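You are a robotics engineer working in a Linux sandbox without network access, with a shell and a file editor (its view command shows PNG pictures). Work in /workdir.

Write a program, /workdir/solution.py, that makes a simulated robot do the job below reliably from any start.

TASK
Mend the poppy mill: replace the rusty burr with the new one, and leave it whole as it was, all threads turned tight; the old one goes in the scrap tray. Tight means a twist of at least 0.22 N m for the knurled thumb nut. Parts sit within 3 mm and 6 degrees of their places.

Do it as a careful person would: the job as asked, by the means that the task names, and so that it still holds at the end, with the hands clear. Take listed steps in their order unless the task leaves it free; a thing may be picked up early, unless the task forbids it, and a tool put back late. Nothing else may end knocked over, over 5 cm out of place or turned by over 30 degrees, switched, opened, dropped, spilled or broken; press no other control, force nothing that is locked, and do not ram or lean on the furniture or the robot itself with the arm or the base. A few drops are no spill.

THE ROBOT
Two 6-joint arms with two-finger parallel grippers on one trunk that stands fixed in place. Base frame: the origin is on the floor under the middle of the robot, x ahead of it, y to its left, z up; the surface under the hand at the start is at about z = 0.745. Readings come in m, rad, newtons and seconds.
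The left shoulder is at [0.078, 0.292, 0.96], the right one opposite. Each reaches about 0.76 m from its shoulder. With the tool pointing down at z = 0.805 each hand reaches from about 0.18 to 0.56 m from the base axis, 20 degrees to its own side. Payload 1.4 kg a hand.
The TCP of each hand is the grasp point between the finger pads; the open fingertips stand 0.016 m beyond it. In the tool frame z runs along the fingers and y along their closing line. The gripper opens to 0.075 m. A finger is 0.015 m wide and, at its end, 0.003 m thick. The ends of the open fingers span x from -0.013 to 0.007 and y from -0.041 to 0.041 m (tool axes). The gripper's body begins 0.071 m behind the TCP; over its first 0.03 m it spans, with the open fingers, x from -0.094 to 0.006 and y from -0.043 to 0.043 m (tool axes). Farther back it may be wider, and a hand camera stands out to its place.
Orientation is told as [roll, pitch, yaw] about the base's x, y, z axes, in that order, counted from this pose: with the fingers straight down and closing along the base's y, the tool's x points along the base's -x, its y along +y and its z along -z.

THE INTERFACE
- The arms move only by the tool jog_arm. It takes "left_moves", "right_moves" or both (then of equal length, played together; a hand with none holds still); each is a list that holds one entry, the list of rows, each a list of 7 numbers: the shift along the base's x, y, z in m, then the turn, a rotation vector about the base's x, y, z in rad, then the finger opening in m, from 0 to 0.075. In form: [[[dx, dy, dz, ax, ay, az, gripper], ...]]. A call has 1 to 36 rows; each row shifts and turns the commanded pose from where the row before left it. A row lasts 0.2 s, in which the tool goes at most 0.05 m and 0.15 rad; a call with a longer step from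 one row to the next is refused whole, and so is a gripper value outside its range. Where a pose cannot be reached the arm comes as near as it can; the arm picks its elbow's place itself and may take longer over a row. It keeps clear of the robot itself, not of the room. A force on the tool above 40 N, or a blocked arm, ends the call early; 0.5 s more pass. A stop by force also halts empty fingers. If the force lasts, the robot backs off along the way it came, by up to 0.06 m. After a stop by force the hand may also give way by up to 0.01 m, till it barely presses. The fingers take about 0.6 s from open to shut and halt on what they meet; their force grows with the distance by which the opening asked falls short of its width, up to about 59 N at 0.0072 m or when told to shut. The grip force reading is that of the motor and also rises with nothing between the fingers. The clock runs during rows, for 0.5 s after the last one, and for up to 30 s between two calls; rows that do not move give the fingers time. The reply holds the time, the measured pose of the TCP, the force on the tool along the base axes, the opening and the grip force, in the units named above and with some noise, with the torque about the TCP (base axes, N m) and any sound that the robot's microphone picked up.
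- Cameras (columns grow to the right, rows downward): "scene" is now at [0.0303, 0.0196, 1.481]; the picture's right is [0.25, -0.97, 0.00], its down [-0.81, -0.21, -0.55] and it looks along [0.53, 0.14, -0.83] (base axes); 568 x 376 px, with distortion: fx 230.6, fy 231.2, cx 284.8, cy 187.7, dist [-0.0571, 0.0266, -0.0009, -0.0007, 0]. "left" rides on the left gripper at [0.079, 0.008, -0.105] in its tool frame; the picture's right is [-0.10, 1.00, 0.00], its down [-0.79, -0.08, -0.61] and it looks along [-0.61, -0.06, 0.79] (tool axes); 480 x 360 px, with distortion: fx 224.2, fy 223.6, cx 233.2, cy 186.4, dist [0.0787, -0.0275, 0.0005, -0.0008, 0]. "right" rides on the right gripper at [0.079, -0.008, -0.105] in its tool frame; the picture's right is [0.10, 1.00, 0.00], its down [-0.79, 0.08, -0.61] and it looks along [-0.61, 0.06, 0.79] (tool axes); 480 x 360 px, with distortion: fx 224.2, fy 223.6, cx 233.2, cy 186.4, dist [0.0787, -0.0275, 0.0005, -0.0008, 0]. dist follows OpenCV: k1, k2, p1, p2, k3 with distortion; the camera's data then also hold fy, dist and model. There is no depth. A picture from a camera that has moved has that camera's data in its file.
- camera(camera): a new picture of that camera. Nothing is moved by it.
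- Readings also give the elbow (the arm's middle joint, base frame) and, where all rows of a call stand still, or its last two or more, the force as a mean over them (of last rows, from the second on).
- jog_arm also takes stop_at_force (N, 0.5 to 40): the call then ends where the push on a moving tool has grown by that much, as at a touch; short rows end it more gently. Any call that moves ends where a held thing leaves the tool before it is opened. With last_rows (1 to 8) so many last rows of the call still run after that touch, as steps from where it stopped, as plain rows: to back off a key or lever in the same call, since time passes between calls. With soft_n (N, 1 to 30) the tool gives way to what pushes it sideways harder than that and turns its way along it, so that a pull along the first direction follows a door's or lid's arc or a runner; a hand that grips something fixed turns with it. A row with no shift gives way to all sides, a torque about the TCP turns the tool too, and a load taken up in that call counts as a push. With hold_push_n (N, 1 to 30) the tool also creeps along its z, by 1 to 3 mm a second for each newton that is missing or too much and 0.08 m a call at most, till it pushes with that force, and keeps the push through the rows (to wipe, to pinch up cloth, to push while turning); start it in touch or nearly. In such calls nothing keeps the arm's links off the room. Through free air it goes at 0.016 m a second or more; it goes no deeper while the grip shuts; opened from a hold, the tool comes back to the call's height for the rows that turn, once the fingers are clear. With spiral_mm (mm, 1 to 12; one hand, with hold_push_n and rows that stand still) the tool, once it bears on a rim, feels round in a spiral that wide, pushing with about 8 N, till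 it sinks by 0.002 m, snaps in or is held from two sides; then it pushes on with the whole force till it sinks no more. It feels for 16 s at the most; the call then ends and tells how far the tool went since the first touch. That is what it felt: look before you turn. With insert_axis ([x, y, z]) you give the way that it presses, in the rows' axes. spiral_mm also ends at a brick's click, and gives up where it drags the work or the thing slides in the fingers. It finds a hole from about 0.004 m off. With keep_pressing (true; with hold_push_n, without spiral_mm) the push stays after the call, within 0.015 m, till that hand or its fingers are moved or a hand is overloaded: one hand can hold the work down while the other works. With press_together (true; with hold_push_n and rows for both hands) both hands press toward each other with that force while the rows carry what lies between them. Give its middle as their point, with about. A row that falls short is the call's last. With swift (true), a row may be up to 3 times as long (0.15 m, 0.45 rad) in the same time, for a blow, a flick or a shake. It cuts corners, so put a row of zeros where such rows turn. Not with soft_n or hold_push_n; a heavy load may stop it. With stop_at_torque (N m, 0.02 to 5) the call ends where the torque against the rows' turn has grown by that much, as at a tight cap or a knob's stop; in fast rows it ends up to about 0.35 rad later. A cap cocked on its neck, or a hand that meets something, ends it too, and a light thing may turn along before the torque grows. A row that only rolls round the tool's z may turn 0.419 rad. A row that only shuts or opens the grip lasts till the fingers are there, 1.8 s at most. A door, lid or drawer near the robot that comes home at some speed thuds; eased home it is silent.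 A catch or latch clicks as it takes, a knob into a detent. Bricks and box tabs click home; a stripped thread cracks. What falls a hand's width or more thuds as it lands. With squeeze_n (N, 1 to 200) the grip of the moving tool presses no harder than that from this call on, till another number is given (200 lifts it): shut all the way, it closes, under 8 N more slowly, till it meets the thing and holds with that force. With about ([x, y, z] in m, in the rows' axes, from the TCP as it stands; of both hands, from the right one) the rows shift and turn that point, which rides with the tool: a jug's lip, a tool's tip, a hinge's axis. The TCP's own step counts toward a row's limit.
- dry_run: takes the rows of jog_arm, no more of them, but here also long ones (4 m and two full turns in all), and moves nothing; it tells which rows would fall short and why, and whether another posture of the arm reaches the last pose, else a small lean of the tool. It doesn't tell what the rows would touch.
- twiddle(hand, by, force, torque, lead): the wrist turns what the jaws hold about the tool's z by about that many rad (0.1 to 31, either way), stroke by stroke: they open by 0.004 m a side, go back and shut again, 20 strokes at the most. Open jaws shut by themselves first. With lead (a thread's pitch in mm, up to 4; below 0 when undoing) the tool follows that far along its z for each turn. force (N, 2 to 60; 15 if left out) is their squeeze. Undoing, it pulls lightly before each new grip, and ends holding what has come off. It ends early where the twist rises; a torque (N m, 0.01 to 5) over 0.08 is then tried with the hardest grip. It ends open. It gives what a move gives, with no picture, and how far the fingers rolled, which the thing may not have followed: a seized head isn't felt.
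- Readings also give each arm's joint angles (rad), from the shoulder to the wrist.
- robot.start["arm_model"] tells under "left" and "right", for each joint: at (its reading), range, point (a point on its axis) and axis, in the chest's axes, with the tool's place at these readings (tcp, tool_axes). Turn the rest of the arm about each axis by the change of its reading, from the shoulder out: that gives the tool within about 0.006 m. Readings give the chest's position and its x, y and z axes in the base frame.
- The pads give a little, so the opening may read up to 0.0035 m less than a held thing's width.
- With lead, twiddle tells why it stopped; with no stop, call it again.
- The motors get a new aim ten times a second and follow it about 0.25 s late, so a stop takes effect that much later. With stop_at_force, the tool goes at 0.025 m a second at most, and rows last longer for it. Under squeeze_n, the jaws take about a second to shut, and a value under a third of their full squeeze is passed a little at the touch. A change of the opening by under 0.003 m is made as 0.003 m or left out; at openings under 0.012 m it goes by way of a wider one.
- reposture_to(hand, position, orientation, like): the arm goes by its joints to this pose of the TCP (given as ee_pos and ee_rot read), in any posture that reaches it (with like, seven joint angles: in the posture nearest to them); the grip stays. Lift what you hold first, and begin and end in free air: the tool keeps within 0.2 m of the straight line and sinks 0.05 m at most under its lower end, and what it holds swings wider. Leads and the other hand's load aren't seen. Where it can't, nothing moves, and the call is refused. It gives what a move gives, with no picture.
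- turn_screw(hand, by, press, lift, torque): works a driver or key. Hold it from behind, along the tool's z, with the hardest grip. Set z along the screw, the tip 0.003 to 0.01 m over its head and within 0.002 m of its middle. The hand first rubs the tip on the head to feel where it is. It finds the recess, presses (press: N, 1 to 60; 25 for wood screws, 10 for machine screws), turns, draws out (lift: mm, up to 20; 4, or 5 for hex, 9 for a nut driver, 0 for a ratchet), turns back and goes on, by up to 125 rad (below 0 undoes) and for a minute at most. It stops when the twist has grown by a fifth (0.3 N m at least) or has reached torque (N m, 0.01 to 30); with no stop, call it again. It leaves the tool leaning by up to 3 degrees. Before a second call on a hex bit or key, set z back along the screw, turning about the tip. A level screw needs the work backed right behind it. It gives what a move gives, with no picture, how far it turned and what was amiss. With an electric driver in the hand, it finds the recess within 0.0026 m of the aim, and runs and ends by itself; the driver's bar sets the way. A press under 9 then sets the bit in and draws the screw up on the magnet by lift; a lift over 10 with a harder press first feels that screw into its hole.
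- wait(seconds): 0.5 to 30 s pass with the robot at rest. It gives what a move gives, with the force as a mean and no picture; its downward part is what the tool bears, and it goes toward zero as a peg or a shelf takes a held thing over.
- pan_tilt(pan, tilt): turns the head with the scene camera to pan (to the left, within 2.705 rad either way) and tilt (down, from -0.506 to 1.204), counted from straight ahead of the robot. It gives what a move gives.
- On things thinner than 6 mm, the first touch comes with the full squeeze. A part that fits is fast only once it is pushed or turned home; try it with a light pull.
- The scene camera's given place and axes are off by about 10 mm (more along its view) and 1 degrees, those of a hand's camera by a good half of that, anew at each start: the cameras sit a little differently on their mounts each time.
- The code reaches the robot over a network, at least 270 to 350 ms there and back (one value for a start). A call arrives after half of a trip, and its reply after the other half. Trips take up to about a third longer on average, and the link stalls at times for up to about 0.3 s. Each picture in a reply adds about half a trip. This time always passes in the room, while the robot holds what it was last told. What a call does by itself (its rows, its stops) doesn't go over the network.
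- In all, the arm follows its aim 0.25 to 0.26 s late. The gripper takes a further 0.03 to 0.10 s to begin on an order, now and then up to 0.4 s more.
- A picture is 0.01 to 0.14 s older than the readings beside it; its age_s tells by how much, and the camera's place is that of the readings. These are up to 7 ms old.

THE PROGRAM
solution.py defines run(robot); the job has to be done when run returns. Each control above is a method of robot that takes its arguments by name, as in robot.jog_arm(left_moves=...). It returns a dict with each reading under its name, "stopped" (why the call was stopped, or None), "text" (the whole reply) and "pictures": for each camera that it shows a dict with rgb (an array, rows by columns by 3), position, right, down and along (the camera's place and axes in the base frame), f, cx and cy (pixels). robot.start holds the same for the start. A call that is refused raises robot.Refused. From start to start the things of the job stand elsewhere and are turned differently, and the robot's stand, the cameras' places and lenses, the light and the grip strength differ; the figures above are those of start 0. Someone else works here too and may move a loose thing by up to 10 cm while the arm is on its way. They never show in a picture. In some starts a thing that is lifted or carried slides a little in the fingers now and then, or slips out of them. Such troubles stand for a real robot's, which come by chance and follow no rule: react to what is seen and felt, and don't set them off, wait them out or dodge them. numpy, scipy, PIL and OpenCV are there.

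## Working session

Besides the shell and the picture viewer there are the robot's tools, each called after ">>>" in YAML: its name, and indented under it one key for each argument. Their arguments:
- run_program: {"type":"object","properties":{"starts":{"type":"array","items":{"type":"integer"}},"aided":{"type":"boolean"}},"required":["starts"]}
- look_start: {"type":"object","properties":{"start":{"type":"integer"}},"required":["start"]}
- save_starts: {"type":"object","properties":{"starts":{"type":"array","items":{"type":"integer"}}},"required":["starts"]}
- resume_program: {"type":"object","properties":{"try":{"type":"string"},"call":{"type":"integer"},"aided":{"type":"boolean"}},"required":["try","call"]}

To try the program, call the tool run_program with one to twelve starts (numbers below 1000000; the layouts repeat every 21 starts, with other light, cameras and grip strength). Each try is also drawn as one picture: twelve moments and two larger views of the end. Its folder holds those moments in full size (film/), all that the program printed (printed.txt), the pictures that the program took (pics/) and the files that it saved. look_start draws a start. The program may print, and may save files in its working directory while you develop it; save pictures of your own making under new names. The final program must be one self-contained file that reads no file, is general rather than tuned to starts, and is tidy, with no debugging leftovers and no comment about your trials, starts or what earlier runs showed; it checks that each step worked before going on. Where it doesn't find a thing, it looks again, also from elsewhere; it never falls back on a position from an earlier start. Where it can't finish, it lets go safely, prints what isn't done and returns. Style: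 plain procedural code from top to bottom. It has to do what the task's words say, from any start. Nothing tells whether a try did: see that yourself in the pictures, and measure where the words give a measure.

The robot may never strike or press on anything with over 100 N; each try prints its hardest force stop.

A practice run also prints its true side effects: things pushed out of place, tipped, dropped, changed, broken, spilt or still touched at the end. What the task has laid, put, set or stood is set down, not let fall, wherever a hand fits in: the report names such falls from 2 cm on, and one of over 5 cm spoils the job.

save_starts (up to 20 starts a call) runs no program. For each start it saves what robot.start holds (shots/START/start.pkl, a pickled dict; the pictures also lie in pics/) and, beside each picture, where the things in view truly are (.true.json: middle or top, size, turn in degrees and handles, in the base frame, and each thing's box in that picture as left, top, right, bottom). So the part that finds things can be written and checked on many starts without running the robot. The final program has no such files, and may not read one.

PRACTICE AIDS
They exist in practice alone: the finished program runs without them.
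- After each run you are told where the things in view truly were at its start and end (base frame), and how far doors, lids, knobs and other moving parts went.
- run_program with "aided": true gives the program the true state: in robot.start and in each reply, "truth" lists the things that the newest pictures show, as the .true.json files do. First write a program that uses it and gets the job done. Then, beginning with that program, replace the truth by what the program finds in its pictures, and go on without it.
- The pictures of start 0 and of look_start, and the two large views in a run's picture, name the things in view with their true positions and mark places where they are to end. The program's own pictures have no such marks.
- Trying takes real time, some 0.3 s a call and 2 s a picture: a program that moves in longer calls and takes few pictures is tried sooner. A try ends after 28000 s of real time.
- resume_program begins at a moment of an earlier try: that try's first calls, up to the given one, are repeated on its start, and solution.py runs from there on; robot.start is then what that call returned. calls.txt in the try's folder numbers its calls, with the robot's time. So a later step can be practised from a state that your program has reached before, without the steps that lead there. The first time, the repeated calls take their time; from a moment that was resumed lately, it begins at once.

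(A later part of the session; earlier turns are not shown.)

View /workdir/v/a.png

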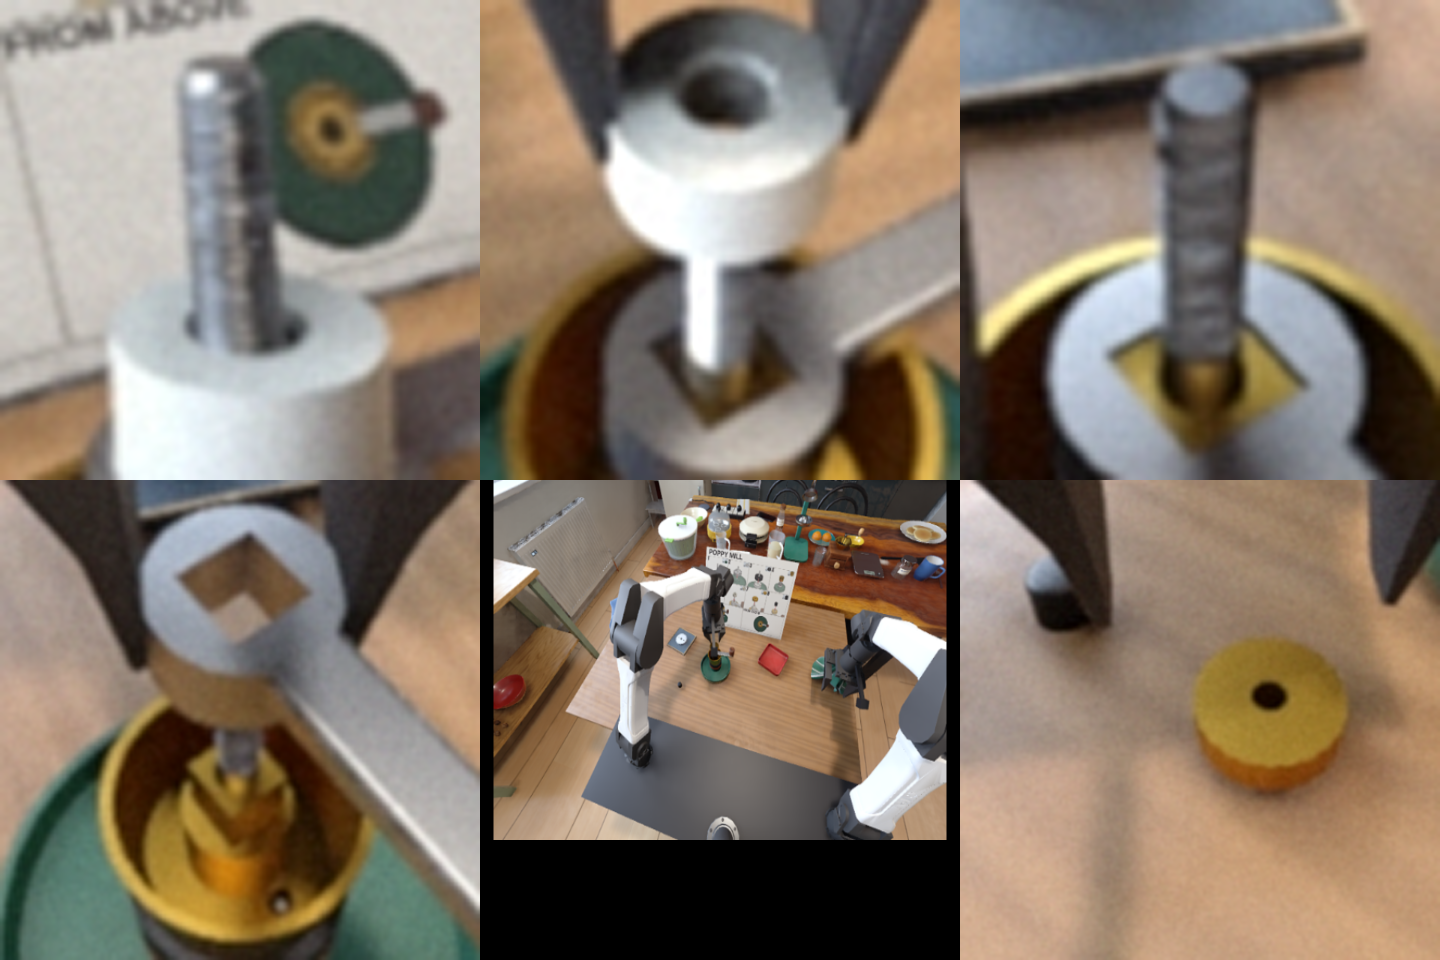

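```bash
cd /workdir && python - <<'EOF'
s=open('mot.py').read()
s=s.replace("""    g=a['g'] if g is None else g; rows=[]; p,R,_=fk(a,a['qc'])
""","""    g=a['g'] if g is None else g; rows=[]; p,R,_=fk(a,a['qc'])
""")
s=s.replace("""        m=np.abs(q-ref)>[.0015,.003,.004,.003,.003,.003]; d[m]=np.sign(q-ref)[m]; ref[m]=q[m]
        Q.append(q+a['mid']+a['half']*d)
    r=send(a,Q,g,hold,**kw)""","""        m=np.abs(q-ref)>[.0015,.003,.004,.003,.003,.003]; d[m]=np.sign(q-ref)[m]; ref[m]=q[m]
        Q.append(q+a['mid']+a['half']*d); P.append(q)
    P.append(q); V=(np.array(P[2:])-np.array(P[:-2]))/0.4; Q=list(np.array(Q)+V*[0,0,0,.09,.09,.09])+[Q[-1]]
    r=send(a,Q,g,max(hold-1,0),**kw)""")
s=s.replace("q0=a['q'].copy(); q=q0; ref=q0.copy(); Q=[]; d=np.zeros(6)","q0=a['q'].copy(); q=q0; ref=q0.copy(); Q=[]; P=[q0]; d=np.zeros(6)")
s+='''
def tcp(xy,z,R): return np.r_[xy,.745+z/1000]-R@[0,0,.010]
'''
open('mot.py','w').write(s)
EOF
cat > solution.py <<'EOF'
import sys
sys.path.insert(0,'/workdir')
from mot import *
def put(L,name,xy,zg,R,g,top=172):
    go(L,tcp(xy,top,R),R); go(L,tcp(xy,zg+14,R),R); go(L,tcp(xy,zg-2,R),R,step=.004,learn=False,tag='down'); truth(snap('left',name+'_down'),name)
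    grip(L,g); go(L,L['p']+[0,0,.04],R); truth(snap('left',name+'_lies'),name,'crank'); go(L,tcp(xy,top,R),R)
def run(robot):
    L,Rr=restore(robot,'019_start0/crank2')
    M=np.array([0.441,0.165]); b=-0.34
    R=pose(b+1.5,0.0)
    go(L,tcp(M,140,R),R,step=.008,tol=.0007); truth(snap('left','k0'),'crank')
    go(L,tcp(M,111,R),R,step=.004,learn=False,tag='crank in'); truth(snap('left','k1'),'crank')
    grip(L,.05); go(L,tcp(M,125,R),R,g=.075); truth(snap('left','k2'),'crank')
    R=pose(np.radians(98),-0.0)
    go(L,tcp(M,125,R),R); go(L,tcp(M,99,R),R,step=.008,tol=.0007); snap('left','h0')
    checkpoint('hopper')
    grip(L,0); truth(snap('left','h1'),'hopper','crank')
    go(L,tcp(M,140,R),R,step=.008,learn=False,tag='hopper up'); truth(snap('left','h2'),'crank','hopper','runner')
    go(L,tcp(M,195,R),R,step=.008,learn=False,tag='hopper up'); truth(snap('left','h3'),'crank','hopper','runner')
    put(L,'hopper',[.31,.05],31,R,.075,195)
    R=pose(b+1.7,-0.3)
    go(L,tcp(M,195,R),R); snap('left','r0');  go(L,tcp(M,120,R),R,step=.015); snap('left','r1')
    go(L,tcp(M,63,R),R,step=.008,tol=.0007); snap('left','r2')
    checkpoint('runner')
EOF
```

```text
(no output)
```

>>> resume_program:
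  try: "019_start0"
  call: 118
  aided: true

```text
start 0: the program crashed; ended at 243 s after 22 calls; force stops 0; side effects: pm hopper is still touched; picture: runs/020_start0/film.png
truly, at the start (base frame, m): poppy mill foot middle [0.441, 0.165, 0.821], turned -83.0 degrees; new burr middle [0.528, 0.369, 0.757], turned -105.0 degrees; dark runner middle [0.441, 0.165, 0.809], turned -83.0 degrees; brass hopper middle [0.441, 0.165, 0.837], turned -83.0 degrees; mill crank middle [0.445, 0.131, 0.868], turned -83.0 degrees; thrust collar middle [0.441, 0.165, 0.867], turned -83.0 degrees; knurled thumb nut middle [0.441, 0.165, 0.88], turned -83.0 degrees; axle cap middle [0.441, 0.165, 0.896], turned -83.0 degrees; rusty burr middle [0.441, 0.165, 0.793], turned -83.0 degrees; scrap top [0.543, -0.088, 0.749], turned -113.0 degrees; serviette middle [0.544, -0.363, 0.766], its own corners [[0.512, -0.341, 0.746], [0.521, -0.447, 0.746], [0.634, -0.363, 0.757], [0.534, -0.266, 0.746]], 22% lying open; scrap tray middle [0.543, -0.088, 0.756], turned -113.0 degrees; spares board middle [0.528, 0.369, 0.75], turned -105.0 degrees
truly, at the end (base frame, m): poppy mill foot middle [0.441, 0.165, 0.821], turned -83.0 degrees; new burr middle [0.528, 0.369, 0.757], turned -105.0 degrees; dark runner middle [0.441, 0.165, 0.809], turned -80.0 degrees; brass hopper middle [0.44, 0.166, 0.921], turned -79.0 degrees; mill crank middle [0.448, 0.132, 0.951], turned -79.0 degrees; thrust collar middle [0.332, 0.369, 0.751], turned -86.0 degrees; knurled thumb nut middle [0.328, 0.23, 0.752], turned -106.0 degrees; axle cap middle [0.332, 0.3, 0.753], turned -83.0 degrees; rusty burr middle [0.441, 0.165, 0.793], turned -83.0 degrees; scrap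 top [0.543, -0.088, 0.749], turned -113.0 degrees; serviette middle [0.544, -0.363, 0.766], its own corners [[0.512, -0.341, 0.746], [0.521, -0.447, 0.746], [0.634, -0.363, 0.757], [0.534, -0.266, 0.746]], 22% lying open; scrap tray middle [0.543, -0.088, 0.756], turned -113.0 degrees; spares board middle [0.528, 0.369, 0.75], turned -105.0 degrees; mill leaflet middle [0.756, 0.094, 0.878], turned -91.0 degrees
Traceback (most recent call last):
  File "solution.py", line 20, in run
    put(L,'hopper',[.31,.05],31,R,.075,195)
    ~~~^^^^^^^^^^^^^^^^^^^^^^^^^^^^^^^^^^^^
  File "solution.py", line 5, in put
    go(L,tcp(xy,top,R),R); go(L,tcp(xy,zg+14,R),R); go(L,tcp(xy,zg-2,R),R,step=.004,learn=False,tag='down'); truth(snap('left',name+'_down'),name)
    ~~^^^^^^^^^^^^^^^^^^^
  File "/workdir/mot.py", line 81, in go
    r=follow(a,[(a['p']+(p-a['p'])*f,rot(w*f)@a['Rt']) for f in np.arange(1,n+1)/n],g,**kw)
  File "/workdir/mot.py", line 56, in follow
    if not ok: raise RuntimeError(f'unreachable {p} {q}')
               ^^^^^^^^^^^^^^^^^^^^^^^^^^^^^^^^^^^^^^^^^^
RuntimeError: unreachable [0.42 0.15 0.94] [0.32 0.38 1.53 1.22 1.59 2.06]
```

```bash
cd /workdir; d=$(ls -d runs/* | tail -1); echo $d; grep -v '^ \[' $d/log.txt | sed 's/  */ /g' | cut -c1-130; rm -f v/a.png; python mont.py v/a.png 3 1 $d/h1.png $d/h3.png $d/hopper_lies.png $d/r[012].png
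```

```text
runs/020_start0
 truth mill crank [446. 131. 895.] -83.0 3 [0.868, 0.922]
crank in [1,0] t=225.6 p=[439.9 165. 866.3] rpy=[ 0.3 0. 66.6] F=[ 2.7 -0.2 5.2] w=0.0288 gf=58.7
 truth mill crank [445. 131. 868.] -83.0 3 [0.841, 0.894]
 t=227.4 p=[437.4 164.5 864.6] rpy=[ 0.7 0.3 66.4] F=[-1.2 0.4 2.4] w=0.0498 gf=0.0
 truth mill crank [449. 131. 868.] -78.0 2 [0.841, 0.894]
CHECKPOINT hopper 134
 t=236.7 p=[439.6 165.9 853. ] rpy=[ 0.1 -0.1 98.2] F=[-3. 1.5 3.7] w=0.055 gf=58.9
 truth brass hopper [442. 164. 837.] -79.0 0 [0.813, 0.86]
 truth mill crank [449. 131. 868.] -79.0 3 [0.841, 0.894]
hopper up [1,0] t=239.4 p=[439.2 166. 884.6] rpy=[ 1.2 -0.5 98.1] F=[ 1.1 -0.3 -7.7] w=0.055 gf=59.0
 truth dark runner [441. 165. 809.] -80.0 0 [0.799, 0.819]
 truth brass hopper [441. 165. 866.] -79.0 1 [0.842, 0.891]
 truth mill crank [449. 131. 897.] -79.0 3 [0.869, 0.924]
hopper up [1,0] t=242.8 p=[439.6 166.6 938.9] rpy=[ 1.6 -0.9 98.1] F=[ 0.5 0.5 -6.5] w=0.055 gf=58.8
 truth dark runner [441. 165. 809.] -80.0 0 [0.799, 0.819]
 truth brass hopper [440. 166. 921.] -79.0 2 [0.896, 0.945]
 truth mill crank [448. 132. 951.] -79.0 4 [0.923, 0.979][ WARN:0@0.054] global loadsave.cpp:275 findDecoder imread_('runs/020_start0/hopper_lies.png'): can't open/read file: check file path/integrity
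Traceback (most recent call last):
  File "/workdir/mont.py", line 17, in <module>
    mont(sys.argv[4:],sys.argv[1],int(sys.argv[2]),float(sys.argv[3]))
    ~~~~^^^^^^^^^^^^^^^^^^^^^^^^^^^^^^^^^^^^^^^^^^^^^^^^^^^^^^^^^^^^^^
  File "/workdir/mont.py", line 7, in mont
    im=cv2.resize(im,None,fx=scale,fy=scale,interpolation=cv2.INTER_CUBIC)
cv2.error: OpenCV(4.12.0) /io/opencv/modules/imgproc/src/resize.cpp:4208: error: (-215:Assertion failed) !ssize.empty() in function 'resize'
```

```bash
cd /workdir && cat > solution.py <<'EOF'
import sys
sys.path.insert(0,'/workdir')
from mot import *
def put(L,name,xy,zg,R,g,top=172):
    go(L,tcp(xy,top,R),R); go(L,tcp(xy,zg+14,R),R); go(L,tcp(xy,zg-2,R),R,step=.004,learn=False,tag='down'); truth(snap('left',name+'_down'),name)
    grip(L,g); go(L,L['p']+[0,0,.04],R); truth(snap('left',name+'_lies'),name,'crank'); go(L,tcp(xy,top,R),R)
def run(robot):
    L,Rr=restore(robot,'020_start0/hopper')
    M=np.array([0.441,0.165]); b=-0.34
    R=pose(np.radians(98),-0.0)
    grip(L,0); snap('left','h1')
    go(L,tcp(M,195,R),R,step=.008,learn=False,tag='hopper up'); truth(snap('left','h3'),'crank','hopper','runner')
    put(L,'hopper',[.31,.05],31,pose(1.0),.075,195)
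    R=pose(b+1.7,-0.3)
    go(L,tcp(M,195,R),R); snap('left','r0');  go(L,tcp(M,120,R),R,step=.015); snap('left','r1')
    go(L,tcp(M,63,R),R,step=.008,tol=.0007); snap('left','r2')
    checkpoint('runner')
    grip(L,0); truth(snap('left','r3'),'runner')
    go(L,tcp(M,120,R),R,step=.008,learn=False,tag='up'); truth(snap('left','r4'),'runner','rusty')
    go(L,tcp(M,175,R),R,step=.008,learn=False,tag='up'); truth(snap('left','r5'),'runner','rusty')
    put(L,'runner',[.42,.32],10,R,.075,175)
    go(L,tcp(M,175,R),R); snap('left','b0');  go(L,tcp(M,110,R),R,step=.015); snap('left','b1')
    go(L,tcp(M,51,R),R,step=.008,tol=.0007); snap('left','b2')
    checkpoint('burr')
    grip(L,0); truth(snap('left','b3'),'rusty')
    go(L,tcp(M,110,R),R,step=.008,learn=False,tag='up'); truth(snap('left','b4'),'rusty')
    go(L,tcp(M,175,R),R,step=.008,learn=False,tag='up'); truth(snap('left','b5'),'rusty')
    checkpoint('burr2')
EOF
```

```text
(no output)
```

>>> resume_program:
  try: "020_start0"
  call: 134
  aided: true

```text
start 0: the program ran to its end; ended at 313 s after 56 calls; force stops 0; side effects: pm rusty is still touched; picture: runs/021_start0/film.png
truly, at the start (base frame, m): poppy mill foot middle [0.441, 0.165, 0.821], turned -83.0 degrees; new burr middle [0.528, 0.369, 0.757], turned -105.0 degrees; dark runner middle [0.441, 0.165, 0.809], turned -83.0 degrees; brass hopper middle [0.441, 0.165, 0.837], turned -83.0 degrees; mill crank middle [0.445, 0.131, 0.868], turned -83.0 degrees; thrust collar middle [0.441, 0.165, 0.867], turned -83.0 degrees; knurled thumb nut middle [0.441, 0.165, 0.88], turned -83.0 degrees; axle cap middle [0.441, 0.165, 0.896], turned -83.0 degrees; rusty burr middle [0.441, 0.165, 0.793], turned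 -83.0 degrees; scrap top [0.543, -0.088, 0.749], turned -113.0 degrees; serviette middle [0.544, -0.363, 0.766], its own corners [[0.512, -0.341, 0.746], [0.521, -0.447, 0.746], [0.634, -0.363, 0.757], [0.534, -0.266, 0.746]], 22% lying open; scrap tray middle [0.543, -0.088, 0.756], turned -113.0 degrees; spares board middle [0.528, 0.369, 0.75], turned -105.0 degrees
truly, at the end (base frame, m): poppy mill foot middle [0.441, 0.165, 0.821], turned -83.0 degrees; new burr middle [0.535, 0.37, 0.757], turned -102.0 degrees; dark runner middle [0.425, 0.321, 0.755], turned -80.0 degrees; brass hopper middle [0.311, 0.053, 0.769], turned -121.0 degrees; mill crank middle [0.293, 0.023, 0.8], turned -121.0 degrees; thrust collar middle [0.332, 0.369, 0.751], turned -86.0 degrees; knurled thumb nut middle [0.328, 0.23, 0.752], turned -106.0 degrees; axle cap middle [0.332, 0.3, 0.753], turned -83.0 degrees; rusty burr middle [0.441, 0.165, 0.909], turned -83.0 degrees; scrap top [0.543, -0.088, 0.749], turned -113.0 degrees; serviette middle [0.544, -0.363, 0.766], its own corners [[0.512, -0.341, 0.746], [0.521, -0.447, 0.746], [0.634, -0.363, 0.757], [0.534, -0.266, 0.746]], 22% lying open; spares board middle [0.536, 0.37, 0.75], turned -101.0 degrees; scrap tray middle [0.543, -0.088, 0.756], turned -113.0 degrees; mill leaflet middle [0.756, 0.094, 0.878], turned -91.0 degrees
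```

```bash
cd /workdir; d=$(ls -d runs/* | tail -1); echo $d; grep -v '^ \[' $d/log.txt | sed 's/  */ /g' | cut -c1-130; rm -f v/a.png; python mont.py v/a.png 3 1 $(ls $d/h3.png $d/hopper_lies.png $d/r[125].png $d/b[0145].png)
```

```text
runs/021_start0
 t=236.7 p=[439.9 165.7 853. ] rpy=[ 0.1 -0. 98.2] F=[-3.4 0.8 2.6] w=0.055 gf=58.8
hopper up [1,0] t=240.9 p=[438.3 167.4 939.5] rpy=[ 1.8 -1.1 98.1] F=[-1.4 0.4 -7.4] w=0.0548 gf=58.1
 truth dark runner [441. 165. 809.] -80.0 0 [0.799, 0.819]
 truth brass hopper [438. 167. 921.] -80.0 3 [0.896, 0.947]
 truth mill crank [445. 132. 951.] -80.0 4 [0.923, 0.98]
down [1,0] t=248.0 p=[309.4 52. 788.5] rpy=[ 0.6 -0.4 57.1] F=[1.5 0.5 5.8] w=0.0548 gf=57.1
 truth brass hopper [311. 52. 769.] -121.0 1 [0.745, 0.794]
 t=249.8 p=[313.7 47.8 787.1] rpy=[-1. 0.1 57.2] F=[ 0.1 -0.5 2.4] w=0.0747 gf=0.1
 truth brass hopper [311. 53. 769.] -121.0 0 [0.745, 0.792]
 truth mill crank [293. 23. 800.] -121.0 3 [0.773, 0.826]
CHECKPOINT runner 154
 t=266.3 p=[439.6 167.6 817.5] rpy=[-0.1 17.3 77.9] F=[-0.8 0.3 0.7] w=0.053 gf=58.5
 truth dark runner [442. 164. 809.] -80.0 0 [0.799, 0.819]
up [1,0] t=269.5 p=[439.6 168. 867.3] rpy=[ 1.3 17. 78.1] F=[ 1.7 0.4 -6. ] w=0.053 gf=58.7
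 truth dark runner [442. 165. 858.] -80.0 1 [0.847, 0.869]
 truth rusty burr [442. 164. 793.] -83.0 0 [0.787, 0.799]
up [1,0] t=272.7 p=[440.6 170.1 925.2] rpy=[ 1. 17. 78.3] F=[-0.6 -0.1 -5.2] w=0.053 gf=58.7
 truth dark runner [441. 165. 917.] -80.0 1 [0.906, 0.927]
 truth rusty burr [442. 164. 793.] -83.0 0 [0.787, 0.799]
down [1,0] t=279.2 p=[420. 324.2 764.2] rpy=[ 0.1 16.7 78. ] F=[-6.7 -2. 2. ] w=0.053 gf=59.2
 truth dark runner [425. 321. 756.] -80.0 0 [0.746, 0.766]
 t=280.9 p=[422.9 323.3 765.2] rpy=[-0.8 17.1 77.8] F=[-5. -1.6 1.6] w=0.075 gf=0.1
 truth dark runner [425. 321. 755.] -80.0 0 [0.745, 0.765]
 truth mill crank [293. 23. 800.] -121.0 3 [0.773, 0.826]
CHECKPOINT burr 183
 t=304.8 p=[439.6 168.8 805.8] rpy=[ 0.4 16.1 77.7] F=[-0.6 0.3 1.2] w=0.053 gf=59.3
 truth rusty burr [441. 164. 793.] -83.0 0 [0.787, 0.799]
up [1,0] t=308.0 p=[440.2 170.8 858.3] rpy=[ 1. 16.3 78.2] F=[ 0.3 -0.4 -4.3] w=0.053 gf=58.6
 truth rusty burr [441. 165. 844.] -83.0 1 [0.838, 0.851]
up [1,0] t=311.4 p=[439.6 169.7 922.3] rpy=[ 1.4 16.3 78.1] F=[ 0.6 -0.2 -5.1] w=0.053 gf=58.7
 truth rusty burr [440. 165. 909.] -83.0 1 [0.903, 0.916]
CHECKPOINT burr2 190
```

View /workdir/v/a.png

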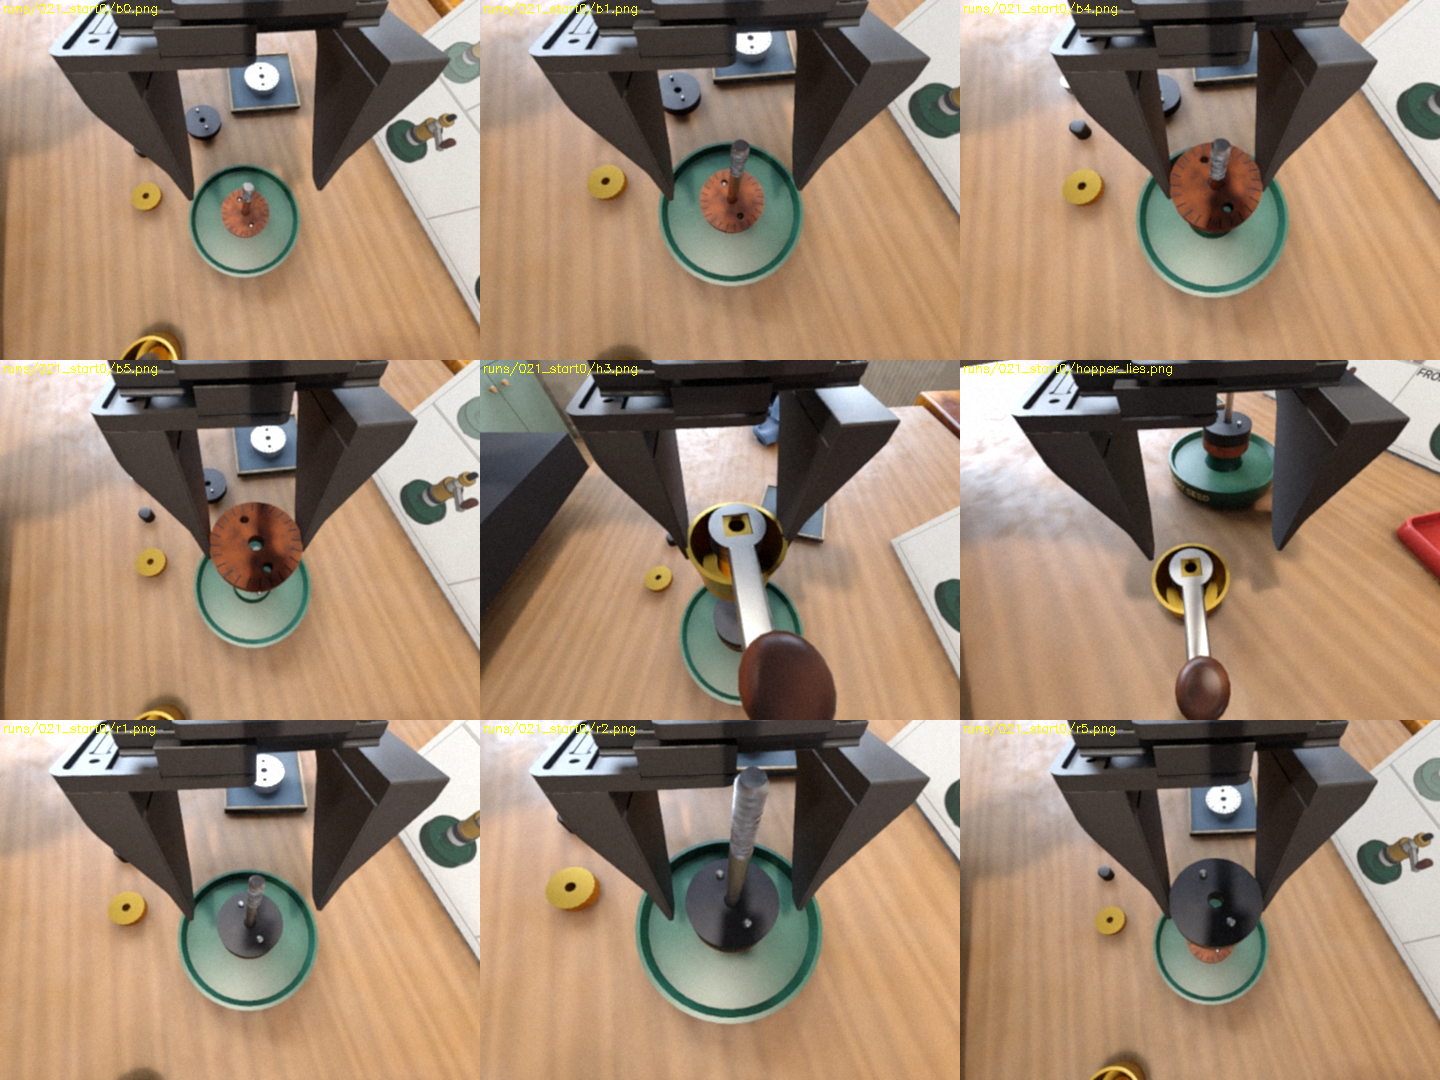

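```bash
cd /workdir && cat > solution.py <<'EOF'
import sys
sys.path.insert(0,'/workdir')
from mot import *
def run(robot):
    L,Rr=restore(robot,'010_start0/nut')
    M=np.array([0.441,0.165]); b=-0.34; lean=0.18; z=139
    def st(tag):
        r=snap('left','x'); t={t['name']:t for t in r['truth']}
        log(tag,'yaw %.1f'%np.degrees(R2rpy(L['Rt'])[2]),'lead',((L['qc']-L['q'])*1000).round(),'Tz',L['T'][2],'F',L['F'],'w',L['w'],S['r']['left_grasp_force'],'nut',t['knurled thumb nut']['yaw'],'foot',t['poppy mill foot']['yaw'],t['poppy mill foot']['centre'][:2],'crank',t['mill crank']['yaw'])
    R=pose(b,lean); go(L,tcp(M,z,R),R,tol=.001); grip(L,0); st('grip')
    for y in (.03,.06,.09,.12,.2,.4,.7):
        R=pose(b+y,lean); go(L,tcp(M,z,R),R,learn=False,hold=2); st('undo %.2f'%y)
    for y in (.4,.3,.2,.1,.05,0,-.05,-.1,-.15,-.2,-.3,-.4,-.5,-.7):
        R=pose(b+y,lean); go(L,tcp(M,z,R),R,learn=False,hold=2); st('do %.2f'%y)
EOF
```

```text
(no output)
```

>>> resume_program:
  try: "010_start0"
  call: 21
  aided: true

```text
start 0: the program ran to its end; ended at 85 s after 48 calls; force stops 0; side effects: pm wheel is still touched; picture: runs/022_start0/film.png
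truly, at the start (base frame, m): poppy mill foot middle [0.441, 0.165, 0.821], turned -83.0 degrees; new burr middle [0.528, 0.369, 0.757], turned -105.0 degrees; dark runner middle [0.441, 0.165, 0.809], turned -83.0 degrees; brass hopper middle [0.441, 0.165, 0.837], turned -83.0 degrees; mill crank middle [0.445, 0.131, 0.868], turned -83.0 degrees; thrust collar middle [0.441, 0.165, 0.867], turned -83.0 degrees; knurled thumb nut middle [0.441, 0.165, 0.88], turned -83.0 degrees; axle cap middle [0.441, 0.165, 0.896], turned -83.0 degrees; rusty burr middle [0.441, 0.165, 0.793], turned -83.0 degrees; scrap top [0.543, -0.088, 0.749], turned -113.0 degrees; serviette middle [0.544, -0.363, 0.766], its own corners [[0.512, -0.341, 0.746], [0.521, -0.447, 0.746], [0.634, -0.363, 0.757], [0.534, -0.266, 0.746]], 22% lying open; scrap tray middle [0.543, -0.088, 0.756], turned -113.0 degrees; spares board middle [0.528, 0.369, 0.75], turned -105.0 degrees
truly, at the end (base frame, m): poppy mill foot middle [0.441, 0.165, 0.821], turned -83.0 degrees; new burr middle [0.528, 0.369, 0.757], turned -105.0 degrees; dark runner middle [0.441, 0.165, 0.809], turned -83.0 degrees; brass hopper middle [0.441, 0.165, 0.837], turned -83.0 degrees; mill crank middle [0.444, 0.131, 0.868], turned -85.0 degrees; thrust collar middle [0.442, 0.165, 0.867], turned -92.0 degrees; knurled thumb nut middle [0.441, 0.165, 0.88], turned -129.0 degrees; axle cap middle [0.332, 0.3, 0.753], turned -83.0 degrees; rusty burr middle [0.441, 0.165, 0.793], turned -83.0 degrees; scrap top [0.543, -0.088, 0.749], turned -113.0 degrees; serviette middle [0.544, -0.363, 0.766], its own corners [[0.512, -0.341, 0.746], [0.521, -0.447, 0.746], [0.634, -0.363, 0.757], [0.534, -0.266, 0.746]],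 22% lying open; spares board middle [0.528, 0.369, 0.75], turned -105.0 degrees; scrap tray middle [0.543, -0.088, 0.756], turned -113.0 degrees; mill leaflet middle [0.756, 0.094, 0.878], turned -91.0 degrees
```

```bash
cd /workdir; d=$(ls -d runs/* | tail -1); echo $d; grep -v '^ \[' $d/log.txt | sed 's/  */ /g' | cut -c1-190; python - <<'EOF'
import cv2,pickle
from mont import mont
ims=[]
for s in range(1,20,1):
    r=pickle.load(open(f'shots/{s}/start.pkl','rb')); im=r['pictures']['scene']['rgb'][:,:,::-1]
    ims.append(cv2.resize(im,(355,235),interpolation=cv2.INTER_AREA))
mont(ims[:16],'v/a.png',4,1)
EOF
```

```text
runs/022_start0
 t=39.0 p=[439. 164.8 892.8] rpy=[ -0.1 -10.5 -19.7] F=[ 3.5 -1.1 0.5] w=0.035 gf=17.2
grip yaw -19.7 lead [ -0. -17. -7. -11. 4. -2.] Tz -0.01 F [ 3.5 -1.1 0.5] w 0.035 17.2 nut -83.0 foot -83.0 [0.441, 0.165] crank -83.0
undo 0.03 yaw -18.0 lead [ -4. 2. -33. 24. 13. 15.] Tz -0.1 F [-4.4 1.6 0. ] w 0.035 17.3 nut -82.0 foot -83.0 [0.441, 0.165] crank -83.0
undo 0.06 yaw -16.6 lead [ 5. 2. -32. 23. 10. 14.] Tz -0.12 F [-7.1 4. -0.8] w 0.0348 16.6 nut -81.0 foot -83.0 [0.441, 0.165] crank -83.0
undo 0.09 yaw -14.7 lead [ -5. 1. -30. 21. 1. 16.] Tz -0.14 F [-6.4 3.1 -0.1] w 0.0348 15.9 nut -81.0 foot -83.0 [0.441, 0.165] crank -83.0
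undo 0.12 yaw -12.9 lead [ 5. 0. -28. 22. 8. 9.] Tz -0.07 F [-5.9 3.6 0.9] w 0.0345 16.8 nut -81.0 foot -83.0 [0.441, 0.165] crank -83.0
undo 0.20 yaw -8.2 lead [ -6. 0. -10. 25. 4. 12.] Tz -0.12 F [0. 0.7 0.2] w 0.034 17.1 nut -80.0 foot -83.0 [0.441, 0.165] crank -83.0
undo 0.40 yaw 3.3 lead [ -5. 1. -29. 25. 3. 12.] Tz -0.1 F [-4.2 1.6 0.2] w 0.034 17.4 nut -68.0 foot -83.0 [0.441, 0.165] crank -83.0
undo 0.70 yaw 20.9 lead [ -5. 1. -28. 23. -1. 6.] Tz -0.11 F [-2.9 1. -0.8] w 0.034 17.4 nut -51.0 foot -83.0 [0.441, 0.165] crank -83.0
do 0.40 yaw 3.7 lead [ 6. -1. -7. -4. -14. -16.] Tz 0.12 F [-1.5 -0.1 0.2] w 0.034 17.3 nut -67.0 foot -83.0 [0.441, 0.165] crank -83.0
do 0.30 yaw -1.6 lead [ 1. -1. -7. 9. -10. -21.] Tz 0.15 F [-2.3 -0.1 0.6] w 0.034 17.0 nut -73.0 foot -83.0 [0.441, 0.165] crank -83.0
do 0.20 yaw -7.6 lead [ 7. -2. -6. 9. -10. -18.] Tz 0.12 F [ 1.9 0.1 -1.2] w 0.034 17.1 nut -79.0 foot -83.0 [0.441, 0.165] crank -83.0
do 0.10 yaw -13.2 lead [ 8. -21. -6. 22. -9. -21.] Tz 0.14 F [ 1.7 -1.1 -0.6] w 0.034 17.1 nut -84.0 foot -83.0 [0.441, 0.165] crank -83.0
do 0.05 yaw -15.9 lead [ 0. -1. -7. 23. -10. -24.] Tz 0.18 F [ 2.2 -1.2 0. ] w 0.034 16.8 nut -87.0 foot -83.0 [0.441, 0.165] crank -83.0
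do 0.00 yaw -18.8 lead [ 1. -2. -6. 22. -7. -22.] Tz 0.19 F [-1.9 0.6 0.1] w 0.034 16.7 nut -90.0 foot -83.0 [0.441, 0.165] crank -83.0
do -0.05 yaw -21.4 lead [ 8. -22. -5. 20. -7. -26.] Tz 0.2 F [-0.2 0.1 -0.2] w 0.034 17.2 nut -93.0 foot -83.0 [0.441, 0.165] crank -83.0
do -0.10 yaw -24.3 lead [ 1. -22. -5. 21. -7. -26.] Tz 0.2 F [ 2.9 -1.9 0. ] w 0.034 16.7 nut -96.0 foot -83.0 [0.441, 0.165] crank -83.0
do -0.15 yaw -27.4 lead [ 7. -2. -5. 22. -6. -24.] Tz 0.17 F [ 2.4 -1. 0.1] w 0.034 17.5 nut -98.0 foot -83.0 [0.441, 0.165] crank -83.0
do -0.20 yaw -29.9 lead [ 1. -23. -4. 21. -6. -27.] Tz 0.19 F [ 3.5 -2.1 -2.4] w 0.034 17.4 nut -101.0 foot -83.0 [0.441, 0.165] crank -84.0
do -0.30 yaw -35.6 lead [ 8. -23. -4. 21. -5. -30.] Tz 0.21 F [ 3.6 -1.1 -0.9] w 0.034 16.9 nut -107.0 foot -83.0 [0.441, 0.165] crank -84.0
do -0.40 yaw -41.1 lead [ 8. -23. -4. 21. -4. -33.] Tz 0.26 F [ 2.9 -0.7 0. ] w 0.034 17.7 nut -112.0 foot -83.0 [0.441, 0.165] crank -84.0
do -0.50 yaw -46.7 lead [ 9. -23. -4. 21. -1. -35.] Tz 0.3 F [ 1.9 -0.8 0.5] w 0.034 17.3 nut -118.0 foot -83.0 [0.441, 0.165] crank -84.0
do -0.70 yaw -57.8 lead [ 8. -23. -2. 20. -0. -42.] Tz 0.37 F [ 1.9 -1. -3. ] w 0.034 17.2 nut -128.0 foot -83.0 [0.441, 0.165] crank -85.0
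```

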